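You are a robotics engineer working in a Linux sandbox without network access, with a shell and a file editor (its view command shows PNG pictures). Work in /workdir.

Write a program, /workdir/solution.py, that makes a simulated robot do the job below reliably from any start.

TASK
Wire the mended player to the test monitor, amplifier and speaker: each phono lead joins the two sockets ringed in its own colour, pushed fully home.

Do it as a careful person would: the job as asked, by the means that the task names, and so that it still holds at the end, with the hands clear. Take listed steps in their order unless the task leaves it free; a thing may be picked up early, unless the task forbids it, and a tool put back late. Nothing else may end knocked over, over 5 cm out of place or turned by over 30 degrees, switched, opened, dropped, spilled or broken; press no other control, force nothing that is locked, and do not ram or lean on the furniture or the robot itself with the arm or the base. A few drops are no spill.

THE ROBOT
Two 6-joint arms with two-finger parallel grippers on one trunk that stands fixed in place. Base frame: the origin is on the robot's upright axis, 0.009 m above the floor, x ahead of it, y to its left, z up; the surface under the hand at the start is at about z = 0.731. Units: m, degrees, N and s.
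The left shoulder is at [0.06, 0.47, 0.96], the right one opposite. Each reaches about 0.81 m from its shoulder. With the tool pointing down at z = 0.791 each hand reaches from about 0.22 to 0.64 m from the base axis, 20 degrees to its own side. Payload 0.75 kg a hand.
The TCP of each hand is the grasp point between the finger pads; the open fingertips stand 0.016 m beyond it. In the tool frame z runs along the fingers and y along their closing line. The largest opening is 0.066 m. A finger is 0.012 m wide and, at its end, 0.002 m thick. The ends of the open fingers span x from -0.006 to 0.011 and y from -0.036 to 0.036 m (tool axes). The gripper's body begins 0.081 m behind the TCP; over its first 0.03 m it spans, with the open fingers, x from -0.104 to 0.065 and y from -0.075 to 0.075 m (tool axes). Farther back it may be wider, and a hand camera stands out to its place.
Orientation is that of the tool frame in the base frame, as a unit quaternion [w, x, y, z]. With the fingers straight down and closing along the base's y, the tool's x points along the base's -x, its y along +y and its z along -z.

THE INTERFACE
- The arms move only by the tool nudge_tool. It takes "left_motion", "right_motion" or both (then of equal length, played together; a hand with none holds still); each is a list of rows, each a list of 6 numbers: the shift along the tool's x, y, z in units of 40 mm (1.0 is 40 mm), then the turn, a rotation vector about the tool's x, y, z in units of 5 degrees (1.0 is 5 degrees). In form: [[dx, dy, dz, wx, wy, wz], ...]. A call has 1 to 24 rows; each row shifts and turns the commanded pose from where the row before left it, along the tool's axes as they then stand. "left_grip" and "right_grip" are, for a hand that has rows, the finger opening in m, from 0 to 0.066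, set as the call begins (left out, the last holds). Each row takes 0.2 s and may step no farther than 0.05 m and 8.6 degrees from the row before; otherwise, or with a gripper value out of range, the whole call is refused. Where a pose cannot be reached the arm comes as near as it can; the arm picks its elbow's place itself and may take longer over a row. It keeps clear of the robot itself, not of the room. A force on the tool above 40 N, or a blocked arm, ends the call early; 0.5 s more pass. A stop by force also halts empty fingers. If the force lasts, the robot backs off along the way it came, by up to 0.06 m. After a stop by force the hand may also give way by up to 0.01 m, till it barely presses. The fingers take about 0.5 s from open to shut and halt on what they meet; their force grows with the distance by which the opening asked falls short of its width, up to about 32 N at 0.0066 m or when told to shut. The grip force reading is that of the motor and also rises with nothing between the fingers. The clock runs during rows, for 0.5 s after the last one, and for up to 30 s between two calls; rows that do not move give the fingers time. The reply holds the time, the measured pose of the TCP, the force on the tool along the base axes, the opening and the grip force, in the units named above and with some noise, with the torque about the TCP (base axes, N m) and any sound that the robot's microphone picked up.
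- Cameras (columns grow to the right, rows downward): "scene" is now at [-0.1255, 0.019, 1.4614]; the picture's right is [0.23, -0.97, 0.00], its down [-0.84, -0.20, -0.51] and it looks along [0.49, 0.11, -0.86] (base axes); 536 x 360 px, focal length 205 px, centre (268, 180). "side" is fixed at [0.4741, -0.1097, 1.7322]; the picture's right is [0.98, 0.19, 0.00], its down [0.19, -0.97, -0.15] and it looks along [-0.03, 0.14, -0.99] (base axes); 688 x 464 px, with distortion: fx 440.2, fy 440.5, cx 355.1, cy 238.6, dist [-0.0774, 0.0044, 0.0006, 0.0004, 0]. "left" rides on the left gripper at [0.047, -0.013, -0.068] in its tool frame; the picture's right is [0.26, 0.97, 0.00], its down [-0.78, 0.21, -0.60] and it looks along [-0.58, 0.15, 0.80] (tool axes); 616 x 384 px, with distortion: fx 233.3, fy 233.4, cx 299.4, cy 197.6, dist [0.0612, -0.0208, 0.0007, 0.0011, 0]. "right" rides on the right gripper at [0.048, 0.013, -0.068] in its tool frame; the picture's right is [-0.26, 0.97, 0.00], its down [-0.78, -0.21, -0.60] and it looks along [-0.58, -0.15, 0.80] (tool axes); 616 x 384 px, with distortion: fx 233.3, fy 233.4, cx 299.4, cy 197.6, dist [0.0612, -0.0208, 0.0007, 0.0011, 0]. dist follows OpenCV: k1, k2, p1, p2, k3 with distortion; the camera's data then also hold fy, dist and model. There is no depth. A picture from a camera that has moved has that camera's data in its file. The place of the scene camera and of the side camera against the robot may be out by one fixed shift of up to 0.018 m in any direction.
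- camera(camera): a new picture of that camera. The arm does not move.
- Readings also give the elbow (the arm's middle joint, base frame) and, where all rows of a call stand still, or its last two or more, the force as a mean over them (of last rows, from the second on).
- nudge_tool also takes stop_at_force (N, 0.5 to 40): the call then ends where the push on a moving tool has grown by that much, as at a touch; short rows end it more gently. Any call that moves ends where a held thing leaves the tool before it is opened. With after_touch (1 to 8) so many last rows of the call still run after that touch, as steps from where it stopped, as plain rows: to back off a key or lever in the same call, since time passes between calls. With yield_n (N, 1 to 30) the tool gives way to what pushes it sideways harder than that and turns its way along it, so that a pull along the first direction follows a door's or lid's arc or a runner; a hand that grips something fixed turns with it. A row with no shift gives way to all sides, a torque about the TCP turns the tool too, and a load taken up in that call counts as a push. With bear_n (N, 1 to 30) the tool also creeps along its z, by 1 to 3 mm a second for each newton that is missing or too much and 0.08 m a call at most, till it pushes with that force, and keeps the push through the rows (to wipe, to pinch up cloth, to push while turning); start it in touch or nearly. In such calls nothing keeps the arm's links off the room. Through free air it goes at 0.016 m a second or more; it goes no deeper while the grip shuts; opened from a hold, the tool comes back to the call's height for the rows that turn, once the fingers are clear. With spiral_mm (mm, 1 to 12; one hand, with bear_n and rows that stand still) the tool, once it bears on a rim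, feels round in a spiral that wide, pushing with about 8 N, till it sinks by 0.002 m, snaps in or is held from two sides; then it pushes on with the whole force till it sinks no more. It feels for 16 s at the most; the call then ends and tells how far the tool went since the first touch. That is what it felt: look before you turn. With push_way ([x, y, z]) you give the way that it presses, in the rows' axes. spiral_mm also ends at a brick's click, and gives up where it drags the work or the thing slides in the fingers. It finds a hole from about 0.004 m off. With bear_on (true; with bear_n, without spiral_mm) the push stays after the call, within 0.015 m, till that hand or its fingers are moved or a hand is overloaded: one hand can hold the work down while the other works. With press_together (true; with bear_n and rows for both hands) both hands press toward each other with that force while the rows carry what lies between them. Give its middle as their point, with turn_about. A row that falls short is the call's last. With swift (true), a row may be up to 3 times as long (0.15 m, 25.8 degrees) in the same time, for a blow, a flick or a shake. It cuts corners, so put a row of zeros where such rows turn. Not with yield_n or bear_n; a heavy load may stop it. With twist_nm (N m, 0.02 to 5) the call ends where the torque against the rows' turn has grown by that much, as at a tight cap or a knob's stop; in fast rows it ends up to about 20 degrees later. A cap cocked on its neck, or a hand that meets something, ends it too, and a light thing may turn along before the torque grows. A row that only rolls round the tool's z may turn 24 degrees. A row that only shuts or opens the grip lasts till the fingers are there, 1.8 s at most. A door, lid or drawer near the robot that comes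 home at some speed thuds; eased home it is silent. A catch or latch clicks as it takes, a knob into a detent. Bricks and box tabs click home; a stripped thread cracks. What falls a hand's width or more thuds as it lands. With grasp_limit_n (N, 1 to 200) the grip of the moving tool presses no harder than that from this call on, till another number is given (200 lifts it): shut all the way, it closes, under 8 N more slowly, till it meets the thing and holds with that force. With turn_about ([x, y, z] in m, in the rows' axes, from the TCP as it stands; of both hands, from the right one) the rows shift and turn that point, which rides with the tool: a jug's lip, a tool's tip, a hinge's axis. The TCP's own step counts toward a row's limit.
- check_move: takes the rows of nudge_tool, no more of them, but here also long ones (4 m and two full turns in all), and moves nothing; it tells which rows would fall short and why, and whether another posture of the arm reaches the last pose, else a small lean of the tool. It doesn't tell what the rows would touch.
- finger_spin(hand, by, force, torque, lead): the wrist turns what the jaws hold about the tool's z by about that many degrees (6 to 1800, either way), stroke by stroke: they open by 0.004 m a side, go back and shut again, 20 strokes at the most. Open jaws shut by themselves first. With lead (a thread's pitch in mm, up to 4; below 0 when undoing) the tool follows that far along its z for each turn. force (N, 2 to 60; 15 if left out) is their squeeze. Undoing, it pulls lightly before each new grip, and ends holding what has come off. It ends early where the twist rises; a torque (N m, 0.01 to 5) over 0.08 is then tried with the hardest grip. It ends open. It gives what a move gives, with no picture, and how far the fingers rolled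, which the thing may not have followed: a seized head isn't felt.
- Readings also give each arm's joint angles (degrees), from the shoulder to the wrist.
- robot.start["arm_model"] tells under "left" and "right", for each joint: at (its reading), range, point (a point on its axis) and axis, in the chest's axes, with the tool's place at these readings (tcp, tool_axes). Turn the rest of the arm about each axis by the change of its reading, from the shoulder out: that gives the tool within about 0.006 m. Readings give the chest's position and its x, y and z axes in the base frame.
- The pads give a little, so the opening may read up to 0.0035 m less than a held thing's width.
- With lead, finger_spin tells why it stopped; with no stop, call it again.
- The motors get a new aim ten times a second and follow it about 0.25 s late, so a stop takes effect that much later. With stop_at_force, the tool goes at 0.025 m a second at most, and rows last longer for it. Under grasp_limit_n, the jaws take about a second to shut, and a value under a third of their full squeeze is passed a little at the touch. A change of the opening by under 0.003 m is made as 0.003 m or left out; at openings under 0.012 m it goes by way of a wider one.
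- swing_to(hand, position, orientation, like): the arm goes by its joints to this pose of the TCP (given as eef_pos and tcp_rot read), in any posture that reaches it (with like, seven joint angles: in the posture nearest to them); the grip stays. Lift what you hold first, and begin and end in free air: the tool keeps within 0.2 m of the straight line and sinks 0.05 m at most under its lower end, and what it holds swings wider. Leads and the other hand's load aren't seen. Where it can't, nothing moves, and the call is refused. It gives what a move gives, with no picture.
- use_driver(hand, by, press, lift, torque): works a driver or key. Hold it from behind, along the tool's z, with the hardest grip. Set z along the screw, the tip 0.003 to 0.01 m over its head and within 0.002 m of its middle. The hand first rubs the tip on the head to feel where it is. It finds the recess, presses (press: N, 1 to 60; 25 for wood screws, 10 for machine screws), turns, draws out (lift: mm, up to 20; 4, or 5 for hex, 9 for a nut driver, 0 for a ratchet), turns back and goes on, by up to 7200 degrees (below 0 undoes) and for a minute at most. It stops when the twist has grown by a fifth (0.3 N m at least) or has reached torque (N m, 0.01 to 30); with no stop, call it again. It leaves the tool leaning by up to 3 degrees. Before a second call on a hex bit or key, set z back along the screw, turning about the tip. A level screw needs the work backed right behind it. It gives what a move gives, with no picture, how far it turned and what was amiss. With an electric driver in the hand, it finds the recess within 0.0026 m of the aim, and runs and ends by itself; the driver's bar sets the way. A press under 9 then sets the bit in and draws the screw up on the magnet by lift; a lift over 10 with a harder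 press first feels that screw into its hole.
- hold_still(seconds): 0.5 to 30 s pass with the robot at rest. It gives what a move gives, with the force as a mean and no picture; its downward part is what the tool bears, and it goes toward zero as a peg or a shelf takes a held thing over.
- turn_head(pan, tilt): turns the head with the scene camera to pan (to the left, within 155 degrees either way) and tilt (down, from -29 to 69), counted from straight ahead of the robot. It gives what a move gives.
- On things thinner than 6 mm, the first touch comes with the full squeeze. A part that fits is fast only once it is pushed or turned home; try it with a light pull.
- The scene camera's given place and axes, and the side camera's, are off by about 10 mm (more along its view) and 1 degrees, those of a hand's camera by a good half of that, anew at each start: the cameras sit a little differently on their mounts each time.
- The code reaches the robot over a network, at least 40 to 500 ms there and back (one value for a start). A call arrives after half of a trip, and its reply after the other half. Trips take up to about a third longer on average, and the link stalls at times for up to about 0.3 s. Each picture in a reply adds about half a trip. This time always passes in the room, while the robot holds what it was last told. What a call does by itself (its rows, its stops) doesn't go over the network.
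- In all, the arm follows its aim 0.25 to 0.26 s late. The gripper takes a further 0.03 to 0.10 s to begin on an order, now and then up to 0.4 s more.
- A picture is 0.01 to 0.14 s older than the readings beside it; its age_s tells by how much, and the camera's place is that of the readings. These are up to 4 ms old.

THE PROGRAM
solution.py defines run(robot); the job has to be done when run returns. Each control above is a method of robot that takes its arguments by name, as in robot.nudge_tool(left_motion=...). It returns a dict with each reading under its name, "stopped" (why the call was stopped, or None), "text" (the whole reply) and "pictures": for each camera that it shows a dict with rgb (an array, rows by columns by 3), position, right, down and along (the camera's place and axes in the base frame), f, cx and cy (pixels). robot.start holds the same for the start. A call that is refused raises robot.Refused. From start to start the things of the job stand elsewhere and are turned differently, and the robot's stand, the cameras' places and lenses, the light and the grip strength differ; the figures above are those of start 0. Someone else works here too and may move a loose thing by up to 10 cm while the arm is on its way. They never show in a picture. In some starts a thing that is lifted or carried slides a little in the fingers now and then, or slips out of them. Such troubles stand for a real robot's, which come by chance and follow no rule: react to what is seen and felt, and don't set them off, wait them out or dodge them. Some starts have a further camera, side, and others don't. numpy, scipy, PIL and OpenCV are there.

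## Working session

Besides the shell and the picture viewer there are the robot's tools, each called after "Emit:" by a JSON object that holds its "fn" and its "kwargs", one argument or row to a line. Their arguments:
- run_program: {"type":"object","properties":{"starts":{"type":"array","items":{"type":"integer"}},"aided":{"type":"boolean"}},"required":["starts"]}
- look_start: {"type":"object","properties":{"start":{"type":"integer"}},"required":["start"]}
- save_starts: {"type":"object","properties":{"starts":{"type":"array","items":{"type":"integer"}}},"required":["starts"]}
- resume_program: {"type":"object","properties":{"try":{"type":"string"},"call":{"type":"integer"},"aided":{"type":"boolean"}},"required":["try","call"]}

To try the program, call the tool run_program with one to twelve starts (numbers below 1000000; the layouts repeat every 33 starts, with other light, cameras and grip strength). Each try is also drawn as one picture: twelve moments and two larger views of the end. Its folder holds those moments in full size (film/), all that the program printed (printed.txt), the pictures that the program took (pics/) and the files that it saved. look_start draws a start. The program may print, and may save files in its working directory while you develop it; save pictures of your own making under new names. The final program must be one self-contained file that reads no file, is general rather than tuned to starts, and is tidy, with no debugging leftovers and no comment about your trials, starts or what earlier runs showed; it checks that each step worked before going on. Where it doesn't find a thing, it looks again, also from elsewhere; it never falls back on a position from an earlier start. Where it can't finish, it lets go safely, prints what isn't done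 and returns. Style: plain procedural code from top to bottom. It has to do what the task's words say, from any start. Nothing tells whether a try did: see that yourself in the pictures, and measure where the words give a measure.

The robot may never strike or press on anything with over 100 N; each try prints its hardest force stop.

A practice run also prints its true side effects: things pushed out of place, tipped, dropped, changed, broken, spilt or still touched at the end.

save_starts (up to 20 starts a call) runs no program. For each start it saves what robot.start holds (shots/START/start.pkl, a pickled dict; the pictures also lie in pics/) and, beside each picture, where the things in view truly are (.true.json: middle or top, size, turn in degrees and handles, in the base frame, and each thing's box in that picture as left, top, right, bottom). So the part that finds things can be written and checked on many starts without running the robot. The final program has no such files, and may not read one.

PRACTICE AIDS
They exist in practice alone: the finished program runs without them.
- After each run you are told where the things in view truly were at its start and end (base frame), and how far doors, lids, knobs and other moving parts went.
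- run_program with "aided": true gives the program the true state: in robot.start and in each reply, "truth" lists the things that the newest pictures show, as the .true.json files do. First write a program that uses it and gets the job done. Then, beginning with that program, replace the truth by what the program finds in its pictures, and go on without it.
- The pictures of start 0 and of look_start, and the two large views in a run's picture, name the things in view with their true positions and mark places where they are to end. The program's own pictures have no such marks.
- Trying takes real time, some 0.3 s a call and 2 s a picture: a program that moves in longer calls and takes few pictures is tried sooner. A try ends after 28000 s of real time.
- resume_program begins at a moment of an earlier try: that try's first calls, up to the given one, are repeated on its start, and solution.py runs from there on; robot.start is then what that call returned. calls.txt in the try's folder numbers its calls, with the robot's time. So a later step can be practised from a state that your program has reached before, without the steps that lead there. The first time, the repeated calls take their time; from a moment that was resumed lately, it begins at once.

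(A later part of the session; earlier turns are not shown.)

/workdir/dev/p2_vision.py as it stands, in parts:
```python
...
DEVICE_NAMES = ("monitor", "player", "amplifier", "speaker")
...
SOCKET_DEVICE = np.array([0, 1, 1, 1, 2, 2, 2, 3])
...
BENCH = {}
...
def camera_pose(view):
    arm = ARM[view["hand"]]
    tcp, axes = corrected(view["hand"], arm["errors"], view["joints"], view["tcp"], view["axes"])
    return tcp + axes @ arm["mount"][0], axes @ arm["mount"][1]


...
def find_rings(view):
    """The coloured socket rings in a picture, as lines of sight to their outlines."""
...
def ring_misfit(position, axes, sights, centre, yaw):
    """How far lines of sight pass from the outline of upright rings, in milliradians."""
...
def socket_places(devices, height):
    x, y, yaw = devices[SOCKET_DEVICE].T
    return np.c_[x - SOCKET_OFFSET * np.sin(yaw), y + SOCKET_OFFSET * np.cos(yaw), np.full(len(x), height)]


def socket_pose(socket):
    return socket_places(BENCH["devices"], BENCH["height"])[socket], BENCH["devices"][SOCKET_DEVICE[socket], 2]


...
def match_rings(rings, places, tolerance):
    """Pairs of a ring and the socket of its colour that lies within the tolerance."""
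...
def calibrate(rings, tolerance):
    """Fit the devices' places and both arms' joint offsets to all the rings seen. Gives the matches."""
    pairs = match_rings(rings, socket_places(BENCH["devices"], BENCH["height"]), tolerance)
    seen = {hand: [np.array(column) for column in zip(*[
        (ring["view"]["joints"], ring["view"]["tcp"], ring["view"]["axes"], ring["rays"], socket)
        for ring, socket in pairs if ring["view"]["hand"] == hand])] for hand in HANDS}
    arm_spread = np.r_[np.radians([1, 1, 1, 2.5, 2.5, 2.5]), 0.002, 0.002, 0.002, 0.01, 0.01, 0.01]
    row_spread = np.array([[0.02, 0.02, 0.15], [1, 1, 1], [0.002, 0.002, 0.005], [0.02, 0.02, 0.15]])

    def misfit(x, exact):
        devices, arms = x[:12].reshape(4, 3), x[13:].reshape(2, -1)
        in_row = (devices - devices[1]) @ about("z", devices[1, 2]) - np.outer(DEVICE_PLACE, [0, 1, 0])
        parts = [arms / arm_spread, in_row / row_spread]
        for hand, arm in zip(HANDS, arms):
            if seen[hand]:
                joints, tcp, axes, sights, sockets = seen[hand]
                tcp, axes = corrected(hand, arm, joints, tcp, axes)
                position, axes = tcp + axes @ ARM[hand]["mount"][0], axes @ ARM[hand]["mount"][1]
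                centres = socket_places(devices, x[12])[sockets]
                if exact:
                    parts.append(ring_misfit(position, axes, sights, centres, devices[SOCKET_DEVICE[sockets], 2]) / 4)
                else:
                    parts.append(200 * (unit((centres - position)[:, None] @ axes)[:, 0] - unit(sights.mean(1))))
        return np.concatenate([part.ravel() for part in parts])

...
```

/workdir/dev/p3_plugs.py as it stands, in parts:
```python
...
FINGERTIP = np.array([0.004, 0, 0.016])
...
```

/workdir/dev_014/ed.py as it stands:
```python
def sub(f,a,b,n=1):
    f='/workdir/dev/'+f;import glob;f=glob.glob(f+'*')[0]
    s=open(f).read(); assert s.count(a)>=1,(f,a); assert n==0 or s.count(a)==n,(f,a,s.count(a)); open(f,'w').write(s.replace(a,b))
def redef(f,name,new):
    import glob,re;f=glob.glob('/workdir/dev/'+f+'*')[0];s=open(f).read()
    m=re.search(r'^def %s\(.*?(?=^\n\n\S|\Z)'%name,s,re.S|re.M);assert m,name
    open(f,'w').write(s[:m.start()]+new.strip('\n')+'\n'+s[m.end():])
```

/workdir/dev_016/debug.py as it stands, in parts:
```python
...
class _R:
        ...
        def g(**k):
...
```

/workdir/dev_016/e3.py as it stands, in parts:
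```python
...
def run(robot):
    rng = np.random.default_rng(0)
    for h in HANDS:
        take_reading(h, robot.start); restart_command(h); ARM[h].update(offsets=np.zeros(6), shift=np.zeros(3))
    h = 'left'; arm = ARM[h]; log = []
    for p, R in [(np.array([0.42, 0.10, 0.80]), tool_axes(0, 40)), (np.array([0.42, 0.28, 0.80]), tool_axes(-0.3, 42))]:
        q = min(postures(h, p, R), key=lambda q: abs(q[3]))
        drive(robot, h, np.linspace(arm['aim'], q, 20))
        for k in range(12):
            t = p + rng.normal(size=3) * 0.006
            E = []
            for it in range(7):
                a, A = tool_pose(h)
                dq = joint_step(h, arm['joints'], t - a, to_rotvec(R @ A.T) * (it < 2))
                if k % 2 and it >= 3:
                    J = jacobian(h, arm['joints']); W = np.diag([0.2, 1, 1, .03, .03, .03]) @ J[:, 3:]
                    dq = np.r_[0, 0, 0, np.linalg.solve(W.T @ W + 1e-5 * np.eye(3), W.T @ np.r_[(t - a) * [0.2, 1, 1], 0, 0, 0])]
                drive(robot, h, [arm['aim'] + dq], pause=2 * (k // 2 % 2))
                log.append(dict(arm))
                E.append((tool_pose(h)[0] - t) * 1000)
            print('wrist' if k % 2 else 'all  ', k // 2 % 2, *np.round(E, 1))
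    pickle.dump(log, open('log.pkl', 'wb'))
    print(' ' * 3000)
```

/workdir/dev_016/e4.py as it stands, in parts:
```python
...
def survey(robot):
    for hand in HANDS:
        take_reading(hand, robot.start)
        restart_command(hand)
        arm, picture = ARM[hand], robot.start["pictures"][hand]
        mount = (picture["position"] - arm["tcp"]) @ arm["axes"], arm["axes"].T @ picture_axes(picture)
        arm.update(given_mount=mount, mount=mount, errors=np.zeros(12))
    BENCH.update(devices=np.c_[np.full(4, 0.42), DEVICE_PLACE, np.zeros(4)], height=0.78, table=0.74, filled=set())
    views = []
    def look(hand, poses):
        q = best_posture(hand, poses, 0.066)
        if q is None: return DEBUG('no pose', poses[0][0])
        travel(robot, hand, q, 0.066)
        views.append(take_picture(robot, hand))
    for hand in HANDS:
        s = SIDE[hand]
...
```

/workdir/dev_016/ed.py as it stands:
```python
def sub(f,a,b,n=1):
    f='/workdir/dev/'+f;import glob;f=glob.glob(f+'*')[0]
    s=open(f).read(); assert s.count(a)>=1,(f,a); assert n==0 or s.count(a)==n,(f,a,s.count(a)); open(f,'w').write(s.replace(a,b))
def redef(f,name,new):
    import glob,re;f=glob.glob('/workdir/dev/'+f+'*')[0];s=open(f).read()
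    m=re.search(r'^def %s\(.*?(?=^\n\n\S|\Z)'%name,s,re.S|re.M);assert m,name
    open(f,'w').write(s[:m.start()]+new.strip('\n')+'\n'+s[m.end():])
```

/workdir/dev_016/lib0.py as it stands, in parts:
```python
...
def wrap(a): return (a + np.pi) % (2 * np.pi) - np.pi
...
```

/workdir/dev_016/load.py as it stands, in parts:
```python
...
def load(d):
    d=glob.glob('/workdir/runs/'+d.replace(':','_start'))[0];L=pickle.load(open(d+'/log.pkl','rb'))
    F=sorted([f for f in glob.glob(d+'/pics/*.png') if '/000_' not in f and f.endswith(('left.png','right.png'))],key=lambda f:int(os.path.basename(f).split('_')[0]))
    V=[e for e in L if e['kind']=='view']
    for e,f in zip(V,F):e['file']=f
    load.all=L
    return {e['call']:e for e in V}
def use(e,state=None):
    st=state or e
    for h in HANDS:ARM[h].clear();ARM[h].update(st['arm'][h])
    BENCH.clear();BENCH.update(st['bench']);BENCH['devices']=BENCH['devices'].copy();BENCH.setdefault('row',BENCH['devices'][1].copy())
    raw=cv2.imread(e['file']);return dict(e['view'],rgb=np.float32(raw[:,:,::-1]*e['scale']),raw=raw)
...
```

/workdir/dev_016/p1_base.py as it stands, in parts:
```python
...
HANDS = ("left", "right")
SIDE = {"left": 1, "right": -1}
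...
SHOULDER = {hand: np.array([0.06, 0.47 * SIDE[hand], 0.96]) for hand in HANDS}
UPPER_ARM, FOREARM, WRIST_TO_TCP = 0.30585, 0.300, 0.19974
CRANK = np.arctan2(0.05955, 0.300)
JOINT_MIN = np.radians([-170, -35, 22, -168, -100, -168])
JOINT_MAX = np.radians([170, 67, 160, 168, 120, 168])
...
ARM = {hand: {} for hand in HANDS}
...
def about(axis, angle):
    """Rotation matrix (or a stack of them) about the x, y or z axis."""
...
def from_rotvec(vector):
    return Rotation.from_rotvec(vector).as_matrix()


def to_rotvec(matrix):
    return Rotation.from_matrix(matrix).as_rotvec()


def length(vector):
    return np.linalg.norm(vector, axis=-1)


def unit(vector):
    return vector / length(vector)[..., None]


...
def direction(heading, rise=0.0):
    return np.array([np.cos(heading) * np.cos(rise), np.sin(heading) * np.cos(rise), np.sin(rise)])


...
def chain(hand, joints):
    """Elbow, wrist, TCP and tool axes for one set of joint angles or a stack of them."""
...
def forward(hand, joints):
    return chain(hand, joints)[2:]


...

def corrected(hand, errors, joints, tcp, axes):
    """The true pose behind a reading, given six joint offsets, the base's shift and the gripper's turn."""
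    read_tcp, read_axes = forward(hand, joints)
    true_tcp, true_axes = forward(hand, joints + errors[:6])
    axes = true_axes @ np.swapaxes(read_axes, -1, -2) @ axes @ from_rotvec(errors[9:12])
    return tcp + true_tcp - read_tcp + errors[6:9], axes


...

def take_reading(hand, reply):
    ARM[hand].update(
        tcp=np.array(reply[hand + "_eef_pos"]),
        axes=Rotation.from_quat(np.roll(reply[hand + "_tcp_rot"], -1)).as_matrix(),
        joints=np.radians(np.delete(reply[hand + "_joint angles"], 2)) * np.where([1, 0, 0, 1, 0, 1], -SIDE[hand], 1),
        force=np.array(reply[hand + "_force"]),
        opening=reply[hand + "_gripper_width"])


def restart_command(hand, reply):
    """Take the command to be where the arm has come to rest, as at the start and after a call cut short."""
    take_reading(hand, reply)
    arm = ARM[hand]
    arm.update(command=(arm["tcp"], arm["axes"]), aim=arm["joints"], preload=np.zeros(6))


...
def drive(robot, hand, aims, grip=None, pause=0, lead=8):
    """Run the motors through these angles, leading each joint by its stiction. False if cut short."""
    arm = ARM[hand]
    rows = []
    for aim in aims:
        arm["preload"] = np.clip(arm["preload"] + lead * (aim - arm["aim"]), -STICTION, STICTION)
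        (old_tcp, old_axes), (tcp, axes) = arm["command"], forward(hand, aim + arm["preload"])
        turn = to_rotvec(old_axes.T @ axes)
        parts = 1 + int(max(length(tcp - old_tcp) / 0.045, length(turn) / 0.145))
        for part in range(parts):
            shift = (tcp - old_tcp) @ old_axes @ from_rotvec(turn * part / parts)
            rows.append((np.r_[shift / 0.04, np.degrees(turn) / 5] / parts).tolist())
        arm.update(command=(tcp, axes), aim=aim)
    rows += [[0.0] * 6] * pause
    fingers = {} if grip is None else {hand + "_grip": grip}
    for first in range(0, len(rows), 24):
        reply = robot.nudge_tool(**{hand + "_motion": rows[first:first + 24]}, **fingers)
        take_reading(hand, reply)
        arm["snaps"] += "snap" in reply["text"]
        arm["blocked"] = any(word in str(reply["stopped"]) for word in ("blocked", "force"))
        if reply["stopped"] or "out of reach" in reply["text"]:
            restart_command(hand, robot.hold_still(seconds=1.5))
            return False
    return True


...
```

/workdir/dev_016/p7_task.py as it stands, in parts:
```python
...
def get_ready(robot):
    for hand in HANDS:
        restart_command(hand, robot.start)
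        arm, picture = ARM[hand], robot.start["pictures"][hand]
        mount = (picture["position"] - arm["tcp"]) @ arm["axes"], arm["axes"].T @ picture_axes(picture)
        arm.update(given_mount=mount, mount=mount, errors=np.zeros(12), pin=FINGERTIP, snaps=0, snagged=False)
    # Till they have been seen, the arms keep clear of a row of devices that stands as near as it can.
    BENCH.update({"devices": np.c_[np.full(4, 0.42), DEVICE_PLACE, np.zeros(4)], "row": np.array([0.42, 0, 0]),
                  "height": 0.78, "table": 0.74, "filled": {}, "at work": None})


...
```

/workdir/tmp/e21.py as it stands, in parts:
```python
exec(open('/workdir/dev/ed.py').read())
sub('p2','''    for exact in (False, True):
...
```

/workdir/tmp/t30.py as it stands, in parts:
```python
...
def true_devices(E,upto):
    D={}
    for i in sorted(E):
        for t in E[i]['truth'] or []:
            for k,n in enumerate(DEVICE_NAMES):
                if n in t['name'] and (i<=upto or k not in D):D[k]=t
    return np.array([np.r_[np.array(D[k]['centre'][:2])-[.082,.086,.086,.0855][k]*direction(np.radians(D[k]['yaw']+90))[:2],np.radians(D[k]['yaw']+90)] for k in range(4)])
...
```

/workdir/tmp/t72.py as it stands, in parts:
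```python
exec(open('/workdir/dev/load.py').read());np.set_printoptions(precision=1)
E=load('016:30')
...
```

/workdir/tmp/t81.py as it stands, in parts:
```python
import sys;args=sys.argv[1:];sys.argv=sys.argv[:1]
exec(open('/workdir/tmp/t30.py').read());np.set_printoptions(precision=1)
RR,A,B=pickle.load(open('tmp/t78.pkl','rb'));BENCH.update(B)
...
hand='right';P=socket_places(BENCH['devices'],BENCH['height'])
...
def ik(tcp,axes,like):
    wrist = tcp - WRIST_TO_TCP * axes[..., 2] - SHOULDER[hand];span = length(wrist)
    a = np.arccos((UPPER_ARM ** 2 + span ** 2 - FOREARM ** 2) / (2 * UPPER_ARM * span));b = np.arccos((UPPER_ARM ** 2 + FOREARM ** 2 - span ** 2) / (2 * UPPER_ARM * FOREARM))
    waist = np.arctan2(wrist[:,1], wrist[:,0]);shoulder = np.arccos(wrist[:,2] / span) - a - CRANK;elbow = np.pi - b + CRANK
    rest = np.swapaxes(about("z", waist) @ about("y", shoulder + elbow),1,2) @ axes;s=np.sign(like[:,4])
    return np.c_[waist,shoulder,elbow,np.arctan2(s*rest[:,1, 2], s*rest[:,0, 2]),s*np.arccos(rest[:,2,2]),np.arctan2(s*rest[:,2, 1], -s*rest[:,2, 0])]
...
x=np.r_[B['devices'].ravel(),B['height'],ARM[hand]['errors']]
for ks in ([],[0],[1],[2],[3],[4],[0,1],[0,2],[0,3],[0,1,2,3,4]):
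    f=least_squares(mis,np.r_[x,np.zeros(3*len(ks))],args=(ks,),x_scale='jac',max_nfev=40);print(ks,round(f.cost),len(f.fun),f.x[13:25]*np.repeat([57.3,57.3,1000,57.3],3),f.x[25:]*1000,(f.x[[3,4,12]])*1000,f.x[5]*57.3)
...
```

```bash
cd /workdir && cat > tmp/t82.py <<'E'
src=open('tmp/t81.py').read();exec(src[:src.index('for ks in ([]')])
E=load('016:13');TD=true_devices(E,20);print((TD-B['devices'])*[1000,1000,57.3],B['height'],[t['centre'][2]-t['size'][2]/2 for t in E[12]['truth'] if 'plug' not in t['name']][:5])
D=B['devices'].copy();dy=np.mean((TD-D)[1:3,2]);dy=np.arctan2(*(TD[0]-TD[3])[1::-1])-np.arctan2(*(D[0]-D[3])[1::-1]);print(dy*57.3)
D[:,:2]=(D[:,:2]-D[1,:2])@about('z',dy)[:2,:2].T;D[:,:2]+=np.mean((TD-D)[1:3,:2],0);D[:,2]+=dy
H=np.mean([t['centre'][2]-t['size'][2]/2 for t in E[12]['truth'] if any(n in t['name'] for n in DEVICE_NAMES)])+0.036;P2=socket_places(D,H);print(H)
for i in RR:
    M=match_rings(RR[i],P,0.04)
    if len(M)<3:continue
    v=RR[i][0]['view'];hand=v['hand']
    def pose(x):return v['tcp']+x[:3],from_rotvec(x[3:])@v['axes']
    def m(x):
        t,a=pose(x);return np.concatenate([ring_misfit(t+a@ARM[hand]['mount'][0],a@ARM[hand]['mount'][1],r['rays'],P2[s],np.array(D[SOCKET_DEVICE[s],2])) for r,s in M])
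    t,a=corrected(hand,ARM[hand]['errors'],v['joints'],v['tcp'],v['axes'])
    f=least_squares(m,np.r_[t-v['tcp'],to_rotvec(a@v['axes'].T)],x_scale='jac');t,a=pose(f.x)
    print(i,hand[0],np.degrees(v['joints']).round().astype(int),len(M),'%.1f'%np.sqrt(np.mean(f.fun**2)),f.x[:3]*1000,f.x[3:]*57.3,np.degrees(wrap(ik(t[None],a[None],v['joints'][None])[0]-v['joints'])))
E
python3 tmp/t82.py 2>&1
```

```text
Traceback (most recent call last):
  File "/workdir/tmp/t82.py", line 2, in <module>
    E=load('016:13');TD=true_devices(E,20);print((TD-B['devices'])*[1000,1000,57.3],B['height'],[t['centre'][2]-t['size'][2]/2 for t in E[12]['truth'] if 'plug' not in t['name']][:5])
                                                                                                                ~^^^^^^^^
KeyError: 'size'
```

```bash
cd /workdir && sed -i "s/,\[t\['centre'\]\[2\]-t\['size'\]\[2\]\/2 for t in E\[12\]\['truth'\] if 'plug' not in t\['name'\]\]\[:5\]//" tmp/t82.py && python3 tmp/t82.py 2>&1
```

```text
[[  6.7  -8.4  -2.8]
 [  1.4  -8.6  -1.1]
 [ -2.4  -8.9  -1.1]
 [ -4.3 -11.9  -3.9]] 0.7715379912507229
-0.9496685694163264
0.7745000000000001
5 l [-71   8 113  45  55 -96] 6 1.3 [13.8 -4.4 12.6] [ 1.2 -1.7 -2.5] [ 1.3  0.  -2.1  1.3  0.3  4. ]
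7 l [-54 -20 142  44  44 -84] 4 0.7 [10.3 -2.4  5.5] [ 2.2 -2.7 -2.6] [ 0.2  1.  -0.7  4.1 -0.2  0.4]
9 r [ 52   5 109   2  57  -9] 4 1.0 [ 3.2 18.   5.2] [ 1.8 -3.3  0. ] [ 2.2  0.6 -1.4 -2.3 -2.7  3.1]
12 r [ 71   8 112 -45  55  96] 8 1.2 [-15.8  24.   -4.9] [ 3.6 -2.7  4.2] [ 3.7  0.8  1.5 -5.4 -4.1  6.4]
14 r [ 54 -20 142 -44  44  84] 6 1.1 [-8.3 21.7  0. ] [ 3.4 -2.9  4.3] [ 4.  -0.4  1.8 -5.5 -4.1  6.6]
18 l [-53  30  98  43  41 -90] 4 0.8 [ 5.6 -5.3  2.9] [ 2.4 -3.6 -2.8] [-1.1  0.9 -0.6  6.1  0.6 -2.3]
20 l [-43  21 107   0  21  -5] 3 0.8 [-1.1 -5.2 -0.8] [ 3.1 -1.  -2.5] [-1.3  0.9 -1.9  5.1  2.4 -2.2]
28 r [ 15  11 138  30 -11 -20] 3 2.2 [ 5.4  3.4 11.2] [-1.  -2.5  1.5] [ 0.5 -1.1 -0.1 -0.4 -1.3 -1.2]
30 r [  32   18  120  126  -14 -103] 3 2.8 [-10.9  -9.9  -1.5] [-4.7 -0.5 -1.1] [ 1.8 -0.8  1.8 -6.9 -4.9  6.6]
34 r [  17   14  118 -140  -22  116] 3 0.8 [-32.9  10.6  -7.1] [-1.3  4.5  3.3] [ 2.3 -1.7  2.6 -4.5 -3.5  4.3]
39 r [ 36  11 109   3  65 -54] 3 0.5 [ 1.1 10.9 -5.8] [ 0.3 -6.2  0.3] [ 3.1 -1.1  2.8 -3.9 -6.8  4.7]
43 r [ 36  11 109   3  64 -54] 3 1.2 [ 3.5 14.9  5.5] [-0.6 -3.5 -0.4] [ 2.9  0.  -1.3 -2.7 -1.1  4.7]
100 r [ 36  11 109   3  64 -54] 3 0.9 [ 3.9 14.6  0.8] [-0.1 -4.2 -0.1] [ 2.8 -0.  -0.2 -2.8 -3.1  4.3]
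135 r [  7  12 134 -56 -11  61] 3 0.9 [-13.6  24.2   8.4] [ 2.6 -2.5  3.4] [ 2.6 -1.9  3.2  8.4 -4.4 -8.1]
186 r [ 35  11 109   3  64 -54] 3 1.0 [ 4.9 14.5  1.8] [-0.2 -3.8 -0.1] [ 2.6  0.1 -0.7 -2.5 -2.4  3.9]
194 l [-51  41  60 -12  84 -50] 3 0.4 [ 5.6  4.  -5.6] [ 3.1 -3.3 -1.3] [-1.   0.8 -0.9  4.7  0.5 -0.6]
202 r [50 41 60 10 90 49] 4 1.2 [ 4.  13.9 -8. ] [ 1.1 -4.6 -1.2] [ 1.6  0.2  0.6 -2.4 -5.   2.5]
204 r [37 20 96  9 76 36] 3 0.6 [ 1.5 12.6 -9.1] [ 0.1 -6.2 -0.9] [ 2.9 -1.   2.5 -3.1 -7.1  4.4]
377 r [ 50  37  87 -36  34  79] 4 2.1 [-9.9 24.1  2.5] [ 3.  -1.8  3.5] [ 1.9  0.   0.4 -2.3 -4.1  2.3]
```

```bash
cd /workdir && for f in runs/01[346]_start*/printed.txt; do grep -E "\] (left|right) [0-9]+ \[" $f | tail -2 | tr -d '[]' | awk -v n=$(echo $f | cut -d/ -f2 | sed 's/_start/:/') '($8>2.9||$8<-2.9){print n,$2,$4,$5,$6,$7,$8,$9}'; done
```

```text
013:10 left 1.6 0.4 -0. -0.9 3.6 1.9
013:10 right 1. 0.1 0. 0.9 -3. -0.4
013:13 right 2. 1.2 -0.3 -2.6 -4.9 1.5
013:4 left -0.7 0.5 0.4 5. 3.4 -5.1
014:17 left 0.3 -0.4 0.1 -4.4 -4.5 -2.9
014:22 left -2.4 0.6 -0.6 3.7 -3.8 8.4
016:13 right 1.9 0.6 0. -2.5 -4.9 1.3
016:17 left 0.3 -0.4 0.1 -4.4 -4.5 -2.9
016:28 right -1.5 -0.1 0.1 3.4 3.8 -0.9
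```

```bash
cd /workdir && cat > tmp/t83.py <<'E'
import sys;args=sys.argv[1:];sys.argv=sys.argv[:1]
exec(open('/workdir/tmp/t30.py').read())
for a in args:
    name,hand=a.rsplit(':',1);E=load(name);st=E[min(i for i in E if i>42)];out=[];first={};bad=set()
    for i in sorted(E):
        for t in E[i]['truth'] or []:
            for k,n in enumerate(DEVICE_NAMES):
                if n in t['name']:
                    p=np.r_[np.array(t['centre'])*1000,t['yaw']];first.setdefault(k,p)
                    if abs(p-first[k]).sum()>1.5:bad.add(k)
        if E[i]['view']['hand']!=hand:continue
        v=use(E[i],st);v.pop('rings',0);P=socket_places(BENCH['devices'],BENCH['height'])
        out+=[(r,s,i) for r,s in match_rings(find_rings(v),P,0.04) if SOCKET_DEVICE[s] not in bad]
    pickle.dump((out,st['arm'],st['bench'],hand,first),open('tmp/cal_%s.pkl'%a.replace(':','_'),'wb'));print(a,len(out),bad)
E
(python3 tmp/t83.py 016:13:right 016:17:left 016:28:right 013:13:right & python3 tmp/t83.py 014:22:left 013:10:left 013:10:right 013:4:left 016:20:right; wait)
cat > tmp/t84.py <<'E'
import sys;args=sys.argv[1:];sys.argv=sys.argv[:1]
exec(open('/workdir/tmp/t30.py').read());np.set_printoptions(precision=1)
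src=open('tmp/t81.py').read();exec(src[src.index('def ik'):src.index('def mis')])
def mis(x,ks):
    ex=np.zeros((8,3));ex[ks]=x[25:].reshape(-1,3);D=x[:12].reshape(4,3);e=x[13:25]
    W=about('z',Q[:,0])
    q=ik(T+ex[0]+AX@ex[1]+W@ex[4],from_rotvec(ex[2]+W@ex[5])@AX@from_rotvec(ex[3]),Q)
    t,ax=corrected(hand,e,q,T,AX)
    return np.r_[e/sp,((D-B['devices'])/[.02,.02,.02]).ravel(),(x[12]-B['height'])/.02,x[25:]/.05,ring_misfit(t+ax@ARM[hand]['mount'][0],ax@ARM[hand]['mount'][1],RAY,socket_places(D,x[12])[S],D[SOCKET_DEVICE[S],2]).ravel()/4]
def get(f):
    global M,A,B,hand,first,Q,T,AX,S,RAY,x
    M,A,B,hand,first=pickle.load(open(f,'rb'));BENCH.update(B)
    for h in HANDS:ARM[h].update(A[h])
    Q=np.array([r['view']['joints'] for r,s,i in M]);T=np.array([r['view']['tcp'] for r,s,i in M]);AX=np.array([r['view']['axes'] for r,s,i in M]);S=np.array([s for r,s,i in M]);RAY=np.array([r['rays'] for r,s,i in M])
    x=np.r_[B['devices'].ravel(),B['height'],ARM[hand]['errors']]
if not args:
  for f in sorted(glob.glob('tmp/cal_*.pkl')):
    get(f);print(f,len(M),(abs(Q[:,4])<.3).sum())
    for ks in ([],[0],[5]):
        f=least_squares(mis,np.r_[x,np.zeros(3*len(ks))],args=(ks,),x_scale='jac',max_nfev=40);print('  ',ks,round(f.cost),f.x[13:19]*57.3,f.x[25:]*1000)
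E
python3 tmp/t84.py
```

```text
014:22:left 69 {1, 3}
013:10:left 61 {1, 2}
013:10:right 86 {1, 2}
013:4:left 39 {0, 1, 3}
016:20:right 79 {1, 3}
016:13:right 61 {1, 2, 3}
016:17:left 41 {1, 2, 3}
016:28:right 83 {1, 3}
013:13:right 59 {0, 1, 2, 3}
tmp/cal_013_10_left.pkl 61 0
   [] 76 [ 1.2  0.5 -0.2 -1.   3.6  1.9] []
   [0] 54 [ 1.2  0.5 -0.2 -0.9  3.7  1.9] [8.6 2.1 2.4]
   [5] 56 [ 1.3  0.5 -0.2 -0.9  3.7  1.9] [-6.5 11.2 -7.6]
tmp/cal_013_10_right.pkl 86 1
   [] 125 [ 1.   0.1  0.2  0.9 -3.1 -0.4] []
   [0] 52 [ 0.9  0.1  0.1  0.9 -3.1 -0.4] [-7.3  1.4 -1.6]
   [5] 49 [ 0.9  0.   0.2  0.9 -3.1 -0.5] [-9.2 -9.5  1.5]
tmp/cal_013_13_right.pkl 59 0
   [] 86 [ 1.6  0.9 -0.1 -2.7 -4.9  1.6] []
   [0] 57 [ 1.5  1.  -0.1 -2.7 -4.9  1.6] [-15.1   1.1   2.6]
   [5] 66 [ 1.5  0.9 -0.2 -2.7 -4.9  1.5] [-8.1 -1.3 -4.9]
tmp/cal_013_4_left.pkl 39 3
   [] 44 [-0.4  0.7  0.3  5.   3.4 -5.1] []
   [0] 40 [-0.4  0.7  0.2  5.1  3.4 -5.1] [ 6.3 -0.5  2.2]
   [5] 43 [-0.4  0.7  0.3  5.   3.4 -5.1] [ 3.2  3.5 -8.4]
tmp/cal_014_22_left.pkl 69 0
   [] 126 [-1.8  0.7 -0.6  3.8 -3.8  8.2] []
   [0] 105 [-1.8  0.7 -0.5  3.8 -3.8  8.1] [-14.2  -3.1   1.1]
   [5] 110 [-1.8  0.8 -0.7  3.8 -3.8  8.1] [11.4 -2.9 12.2]
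tmp/cal_016_13_right.pkl 61 6
   [] 752 [ 1.6  0.5 -0.  -2.7 -4.9  1.9] []
   [0] 103 [ 1.7  1.   0.1 -2.8 -4.9  1.7] [-31.1   8.6   6.2]
   [5] 137 [ 1.7  1.   0.  -2.7 -4.9  0.7] [-13.4 -14.9 -35.4]
tmp/cal_016_17_left.pkl 41 0
   [] 245 [ 0.3 -0.5  0.3 -4.5 -4.3 -2.9] []
   [0] 44 [ 0.3 -0.3  0.  -4.2 -4.4 -3.1] [-14.2   6.4  -1.5]
   [5] 62 [ 0.3 -0.1  0.1 -4.2 -4.3 -3.2] [  6.4 -27.1   3.3]
tmp/cal_016_20_right.pkl 79 1
   [] 207 [-0.2  0.1 -0.1  2.5 -2.2  0.4] []
   [0] 174 [-0.2  0.2 -0.1  2.5 -2.2  0.4] [-4.9 -1.7 -2.2]
   [5] 175 [-0.2  0.2 -0.1  2.5 -2.2  0.3] [  0.4 -12.3  -6.3]
tmp/cal_016_28_right.pkl 83 7
   [] 228 [-1.1 -0.3  0.2  3.5  3.8 -0.9] []
   [0] 146 [-1.  -0.2  0.2  3.4  3.8 -0.7] [14.  -2.   0.1]
   [5] 169 [-1.1 -0.2  0.2  3.5  3.8 -0.7] [5.2 9.5 7.7]
```

```bash
cd /workdir && L1=""; L2=""; for s in 7 13 17 18 20 25 26 27 28 29 30 32; do L1="$L1 016:$s:left"; L2="$L2 016:$s:right"; done; (python3 tmp/t83.py $L1 >/dev/null & python3 tmp/t83.py $L2 > /dev/null; wait)
cat > tmp/t85.py <<'E'
import sys;sys.argv=['a','b'];exec(open('tmp/t84.py').read())
def mis(x,mode):
    D=x[:12].reshape(4,3);e=x[13:25]
    if mode:t,ax=forward(hand,ik(T+e[6:9],AX,Q)+e[:6]);ax=ax@from_rotvec(e[9:])
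    else:t,ax=corrected(hand,e,Q,T,AX)
    return np.r_[e/sp,((D-TD)/[[.01,.01,.05],[.002,.001,.01],[.002,.001,.01],[.01,.01,.05]]).ravel(),(x[12]-H)/.001,ring_misfit(t+ax@ARM[hand]['mount'][0],ax@ARM[hand]['mount'][1],RAY,socket_places(D,x[12])[S],D[SOCKET_DEVICE[S],2]).ravel()/4]
sp[6:9]=.03;R=[]
for f in sorted(glob.glob('tmp/cal_*.pkl')):
    get(f);TD=np.array([np.r_[first[k][:2]/1000-[.082,.086,.086,.0855][k]*direction(np.radians(first[k][3]+90))[:2],np.radians(first[k][3]+90)] for k in range(4)]);H=first[1][2]/1000-.0345+.036
    F=[least_squares(mis,x,args=(m,),x_scale='jac',max_nfev=40) for m in (0,1)];g=F[1]
    print(f[8:-4].ljust(13),len(M),round(F[0].cost),round(g.cost),g.x[13:25]*np.repeat([57.3,57.3,1000,57.3],3));R.append(np.r_[g.x[13:25],SIDE[hand]])
R=np.array(R);np.save('tmp/t85.npy',R)
for sd in(1,-1):
  r=R[R[:,-1]==sd];X=np.c_[r[:,:6],np.ones(len(r))];c=np.linalg.lstsq(X,r[:,6:9],rcond=None)[0];print(c.T*1000,(r[:,6:9]-X@c).std(0)*1000,r[:,6:9].std(0)*1000)
print(R.std(0)[:12]*np.repeat([57.3,57.3,1000,57.3],3))
E
python3 tmp/t85.py
```

```text
013_10_left   61 76 57 [ 0.6  0.4 -0.2 -0.8  3.7  1.9 12.8 -0.7  1.1  0.1 -0.2  0.1]
013_10_right  86 150 55 [-0.5  0.   0.1  0.8 -3.1 -0.4 -8.4  1.1 -0.3 -0.2  0.  -0. ]
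013_13_right  59 85 60 [  0.7   0.9  -0.1  -2.8  -4.9   1.6 -12.4   2.3   2.8  -0.3   0.    0.1]
013_4_left    39 45 44 [-1.3  0.5  0.1  5.2  3.5 -5.1 13.9 -7.1  1.8  0.2 -0.1 -0.3]
014_22_left   69 127 104 [ -0.9   0.7  -0.5   3.8  -3.8   8.1 -12.9  -4.1   1.6   0.4  -0.3   0.4]
016_13_left   55 41 38 [-1.2  0.1  0.3  4.   0.9 -0.7  7.8 -2.7  1.2  0.5 -0.2 -0. ]
016_13_right  61 749 138 [ -0.3   1.    0.   -2.8  -4.9   1.8 -24.5  11.3   3.4  -0.3   0.    0.1]
016_17_left   41 253 51 [  1.3  -0.3  -0.1  -4.2  -4.4  -3.1 -13.9   2.9  -2.4   0.1  -0.2  -0.2]
016_17_right  66 71 72 [ 0.7  0.5 -0.4 -1.9  0.4  3.1  5.5  0.1  1.6  0.1 -0.1  0.2]
016_18_left   65 247 245 [ 0.2 -0.2  0.4 -2.4  1.1  1.  12.1  5.6 -2.9  0.3  0.   0.1]
016_18_right  62 46 41 [-1.1 -0.3 -0.5  2.6 -1.4  1.  -4.7  1.1 -3.  -0.2 -0.1  0.1]
016_20_left   60 63 64 [ 0.2  0.2 -0.2 -0.6 -0.4 -2.   1.5 -0.3  0.8  0.4 -0.2 -0.1]
016_20_right  79 217 178 [-0.7  0.1 -0.1  2.5 -2.2  0.4 -4.9 -3.  -0.9 -0.1 -0.3  0. ]
016_25_left   55 28 29 [ 0.  -0.1 -0.1  0.5 -0.3  1.5  0.7 -2.1 -0.2  0.3  0.1  0.1]
016_25_right  100 163 155 [-1.3 -0.7 -0.1  6.2 -0.2  3.4  7.6 -9.5 -1.4 -0.2  0.   0.2]
016_26_left   131 73 75 [-1.2  0.2 -0.2  3.5  0.  -0.4  3.2 -2.6 -0.   0.4 -0.  -0. ]
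016_26_right  168 129 128 [-0.1 -0.   0.   0.4 -0.7 -1.4  1.6 -0.8 -0.9 -0.1  0.  -0.1]
016_27_left   59 55 57 [ 0.3  0.1  0.4 -0.3 -1.4  1.2 -1.3 -0.8  1.8  0.2  0.   0.1]
016_27_right  92 87 81 [-1.  -0.7  0.3  3.9  0.5  1.7  7.8 -4.7 -3.7 -0.1  0.1  0.1]
016_28_left   51 64 64 [-0.   0.4  0.1  1.5  1.   1.5  3.  -5.9  2.7  0.5 -0.1  0.1]
016_28_right  83 226 148 [-1.1 -0.2  0.2  3.4  3.8 -0.7 15.5 -2.1 -0.3 -0.1 -0.4 -0. ]
016_29_left   213 211 213 [ 0.4 -0.4  0.3 -0.8  0.6  0.3  5.4 -0.1 -3.3  0.1 -0.   0. ]
016_29_right  99 130 86 [-0.9  0.1  0.3  4.3  2.2 -2.9 14.8 -7.9  1.9 -0.3 -0.3 -0.2]
016_30_left   36 24 22 [ 0.7 -0.4 -0.2 -1.9 -1.2 -3.6 -4.   1.1 -3.   0.1 -0.4 -0.2]
016_30_right  85 53 53 [-0.5 -0.3  0.5  1.6 -1.3  0.3  0.6 -0.5 -0.9 -0.1 -0.   0. ]
016_32_left   52 63 63 [-1.1  0.4 -0.2  3.2 -0.5  3.2  3.3 -1.7  0.6  0.6 -0.2  0.2]
016_32_right  74 96 97 [ 0.8 -0.1 -0.3 -1.1 -0.6  2.5  3.6 -2.9 -2.8 -0.3 -0.   0.1]
016_7_left    36 20 21 [ 0.3  0.1 -0.3 -0.   2.   2.2  5.2 -2.7 -1.7  0.2  0.1  0.1]
016_7_right   80 178 173 [-1.  -0.3 -0.3  3.3  1.2  1.   3.7 -3.3 -2.7  0.  -0.1  0.1]
[[-518.    74.3  261.8 -149.5  192.6    4.1    3.1]
 [-430.8  -18.5    0.1 -177.2   -1.6    5.9   -0. ]
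 [ 100.8  341.1  157.8   31.8  -11.6   -5.7   -0.9]] [0.7 0.6 0.6] [7.9 3.1 1.9]
[[ 564.5  -48.8  206.   158.5  176.3   -4.7    3.3]
 [-498.6  -45.4   13.6 -199.3    3.6    6.3   -0.1]
 [  39.1  364.9  178.2   32.1    3.4   11.7   -1.1]] [1.  0.2 0.5] [10.4  4.8  2.1]
[0.8 0.4 0.3 2.7 2.3 2.5 9.2 4.  2.  0.3 0.1 0.1]
```

```bash
cd /workdir && cat > tmp/t86.py <<'E'
import sys;sys.argv=['a','b'];exec(open('tmp/t84.py').read())
def grav(q):
    e,w,t,a=chain(hand,q);return (0.8*e+1.0*w+0.4*t)[:,2]
def mis(x,mode):
    D=x[:12].reshape(4,3);e=x[13:25];Rb=from_rotvec(np.r_[x[25:27]*(mode&1),0])
    t,ax=forward(hand,ik((T-SHOULDER[hand])@Rb.T+SHOULDER[hand]+e[6:9],Rb@AX,Q)+e[:6]+(mode>>1)*G*np.r_[0,x[27:31],0]);ax=ax@from_rotvec(e[9:])
    return np.r_[x[25:27]/.02,x[27:]/.2,e/sp,((D-TD)/[[.01,.01,.05],[.002,.001,.01],[.002,.001,.01],[.01,.01,.05]]).ravel(),(x[12]-H)/.001,ring_misfit(t+ax@ARM[hand]['mount'][0],ax@ARM[hand]['mount'][1],RAY,socket_places(D,x[12])[S],D[SOCKET_DEVICE[S],2]).ravel()/4]
sp[6:9]=.03;R=[]
for f in sorted(glob.glob('tmp/cal_*.pkl')):
    get(f);TD=np.array([np.r_[first[k][:2]/1000-[.082,.086,.086,.0855][k]*direction(np.radians(first[k][3]+90))[:2],np.radians(first[k][3]+90)] for k in range(4)]);H=first[1][2]/1000-.0345+.036
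    G=np.array([(grav(Q+1e-4*np.eye(6)[k])-grav(Q))/1e-4 for k in range(6)]).T
    F=[least_squares(mis,np.r_[x,np.zeros(6)],args=(m,),x_scale='jac',max_nfev=40,loss='soft_l1',f_scale=.5) for m in (0,1,3)]
    R.append(np.r_[[f.cost for f in F],F[1].x[25:27]*57.3,F[2].x[27:]*1000,F[1].x[13:25]*np.repeat([57.3,57.3,1000,57.3],3)])
R=np.array(R);np.set_printoptions(precision=2);print(R.mean(0));print(R.std(0))
E
python3 tmp/t86.py
```

```text
[60.6  54.93 51.98  0.1  -0.45  0.44  0.09 10.87  8.6  -0.35 -0.03 -0.    1.08 -0.36  0.59  1.34 -1.   -2.98  0.06 -0.11  0.02]
[32.76 31.57 29.85  0.24  0.45  2.17  4.34 32.42 16.12  0.85  0.35  0.28  2.71  2.31  2.61  8.24  3.3   3.27  0.26  0.16  0.05]<string>:3: RuntimeWarning: invalid value encountered in arccos
```

```bash
cd /workdir
cat > tmp/e22.py <<'E'
exec(open('/workdir/dev/ed.py').read())
redef('p1','postures','''
def inverse(hand, tcp, axes, like):
    """The joint angles for one pose or a stack of them, with the wrist the same way round as in like."""
    wrist = tcp - WRIST_TO_TCP * axes[..., 2] - SHOULDER[hand]
    span = length(wrist).clip(0.1, UPPER_ARM + FOREARM - 1e-6)
    at_shoulder = np.arccos((UPPER_ARM ** 2 + span ** 2 - FOREARM ** 2) / (2 * UPPER_ARM * span))
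    at_elbow = np.arccos((UPPER_ARM ** 2 + FOREARM ** 2 - span ** 2) / (2 * UPPER_ARM * FOREARM))
    waist = np.arctan2(wrist[..., 1], wrist[..., 0])
    shoulder = np.arccos(unit(wrist)[..., 2]) - at_shoulder - CRANK
    elbow = np.pi - at_elbow + CRANK
    rest = np.moveaxis(about("y", -shoulder - elbow) @ about("z", -waist) @ axes, (-2, -1), (0, 1))
    sign = np.copysign(1, rest[0, 2] * np.cos(like[..., 3]) + rest[1, 2] * np.sin(like[..., 3]))
    roll, twist = np.arctan2(sign * rest[1, 2], sign * rest[0, 2]), np.arctan2(sign * rest[2, 1], -sign * rest[2, 0])
    return np.stack([waist, shoulder, elbow, roll, sign * np.arccos(rest[2, 2].clip(-1, 1)), twist], -1)


def postures(hand, tcp, axes):
    """The sets of joint angles within the limits that reach this pose."""
    joints = inverse(hand, tcp, axes, np.zeros(6))
    flipped = wrap(joints * [1, 1, 1, 1, -1, 1] + [0, 0, 0, np.pi, 0, np.pi])
    return [q for q in (joints, flipped) if np.all((q > JOINT_MIN) & (q < JOINT_MAX))]
''')
redef('p1','corrected','''
def corrected(hand, errors, joints, tcp, axes):
    """The true pose behind a reading, given six joint offsets, the reading's shift and the gripper's turn."""
    tcp, axes = forward(hand, inverse(hand, tcp + errors[6:9], axes, joints) + errors[:6])
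    return tcp, axes @ from_rotvec(errors[9:12])
''')
redef('p1','take_reading','''
def take_reading(hand, reply):
    arm, tcp = ARM[hand], np.array(reply[hand + "_eef_pos"])
    axes = Rotation.from_quat(np.roll(reply[hand + "_tcp_rot"], -1)).as_matrix()
    angles = np.radians(np.delete(reply[hand + "_joint angles"], 2)) * np.where([1, 0, 0, 1, 0, 1], -SIDE[hand], 1)
    arm.update(tcp=tcp, axes=axes, joints=inverse(hand, tcp + arm["errors"][6:9], axes, angles),
               force=np.array(reply[hand + "_force"]), opening=reply[hand + "_gripper_width"],
               snaps=arm["snaps"] + ("snap" in reply.get("text", "")))
''')
sub('p1','''        (old_tcp, old_axes), (tcp, axes) = arm["command"], forward(hand, aim + arm["preload"])
''','''        (old_tcp, old_axes), (tcp, axes) = arm["command"], forward(hand, aim + arm["preload"])
        tcp -= arm["errors"][6:9]
''')
sub('p1','''        arm["snaps"] += "snap" in reply["text"]
''','')
sub('p2','''np.radians([1, 1, 1, 2.5, 2.5, 2.5]), 0.002, 0.002, 0.002, 0.01, 0.01, 0.01]''','''np.radians([1, 0.6, 0.6, 2.5, 2.5, 2.5]), 0.004, 0.004, 0.002, 0.01, 0.01, 0.01]''')
sub('p2','''        parts = [arms / arm_spread, in_row / row_spread]
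''','''        # The readings are about right with the tool pointing down, so their shift makes up for the wrist's offset.
        parts = [(arms - np.outer(WRIST_TO_TCP * arms[:, 4], np.eye(12)[6])) / arm_spread, in_row / row_spread]
''')
sub('p7','''        restart_command(hand, robot.start)
        arm, picture = ARM[hand], robot.start["pictures"][hand]
''','''        arm, picture = ARM[hand], robot.start["pictures"][hand]
        arm.update(errors=np.zeros(12), pin=FINGERTIP, snaps=0, snagged=False)
        restart_command(hand, robot.start)
''')
sub('p7','''arm.update(given_mount=mount, mount=mount, errors=np.zeros(12), pin=FINGERTIP, snaps=0, snagged=False)''','''arm.update(given_mount=mount, mount=mount)''')
E
python3 tmp/e22.py; cat > tmp/t87.py <<'E'
import sys;args=sys.argv[1:];sys.argv=sys.argv[:1]
src=open('/workdir/dev/load.py').read();exec(src.replace('/dev/p[','/%s/p['%args[0]));np.set_printoptions(precision=1)
for n in (7,13,17,18,20,25,26,27,28,29,30,32):
    M=[]
    for h in HANDS:m,A,B,_,first=pickle.load(open('tmp/cal_016_%d_%s.pkl'%(n,h),'rb'));M+=m
    BENCH.update(B)
    for h in HANDS:ARM[h].update(A[h],errors=np.zeros(12))
    t0=time.time();calibrate([r for r,s,i in M if i<16],0.08);calibrate([r for r,s,i in M if i<40],0.04);P=socket_places(BENCH['devices'],BENCH['height'])
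    d=[np.sqrt(np.mean(ring_misfit(*camera_pose(r['view']),r['rays'],P[s],np.array(socket_pose(s)[1]))**2)) for r,s,i in M if i>=40]
    print(n,np.percentile(d,[50,90,100]),(BENCH['devices'][1]*[1000,1000,57.3]-[first[1][0]-86,first[1][1]-86*np.sin(np.radians(first[1][3]+90)),first[1][3]+90]),round(time.time()-t0,1))
E
python3 tmp/t87.py dev_016 > tmp/o1 & python3 tmp/t87.py dev > tmp/o2; wait; paste tmp/o1 tmp/o2 | column -t -s$'\t'
```

```text
bash: column: command not found
```

```bash
cd /workdir && paste tmp/o1 tmp/o2
```

```text
7 [ 2.4  7.3 13.2] [-7.4  4.1  0.1] 1.7	7 [ 2.5  7.6 13.3] [-3.3  1.4 -0. ] 2.6
13 [ 2.  12.3 35.4] [-1.3  8.5  1.1] 2.9	13 [ 1.9  3.9 10.2] [-15.9 -11.2  -1.4] 4.2
17 [ 2.  10.8 15.2] [  5.  -11.1  -1.3] 1.0	17 [ 2.   6.3 10. ] [-3.9 -9.  -1. ] 4.2
18 [ 1.7  8.9 19.7] [-3.5  5.3  0.9] 1.0	18 [ 1.8  9.  19.8] [-2.4  3.3  0.6] 4.9
20 [ 2.2  7.  11.7] [0.5 3.7 0.1] 2.4	20 [ 2.1  6.7 10.9] [-4.1  1.3 -0.4] 1.5
25 [ 1.8  4.2 10.7] [-1.2  4.1 -0.2] 2.6	25 [ 1.7  4.1 10.8] [-2.5  1.  -0.2] 3.0
26 [1.3 2.5 4.9] [-3.5  2.7 -0.2] 3.7	26 [1.3 2.4 5. ] [-3.4  0.8 -0.4] 2.5
27 [1.5 3.2 5.8] [-3.3 -0.6 -0.2] 1.3	27 [1.5 3.3 5.3] [-5.8  2.9  0.3] 1.3
28 [2.8 7.  8.7] [-12.   -0.4  -0.6] 3.3	28 [2.8 5.1 6.3] [-8.3  6.9  0.4] 1.0
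29 [2.4 6.6 9.4] [-10.4   0.   -0. ] 1.7	29 [2.4 6.  8.3] [-5.   1.6  0.6] 0.7
30 [1.6 2.7 3.7] [ 0.8 -2.9 -0. ] 1.7	30 [1.5 2.9 3.9] [-3.7 -2.  -0. ] 0.7
32 [2.2 3.6 4.4] [-1.8  2.5  0.5] 1.2	32 [2.1 3.5 4.8] [3.2 8.5 1.4] 1.0
```

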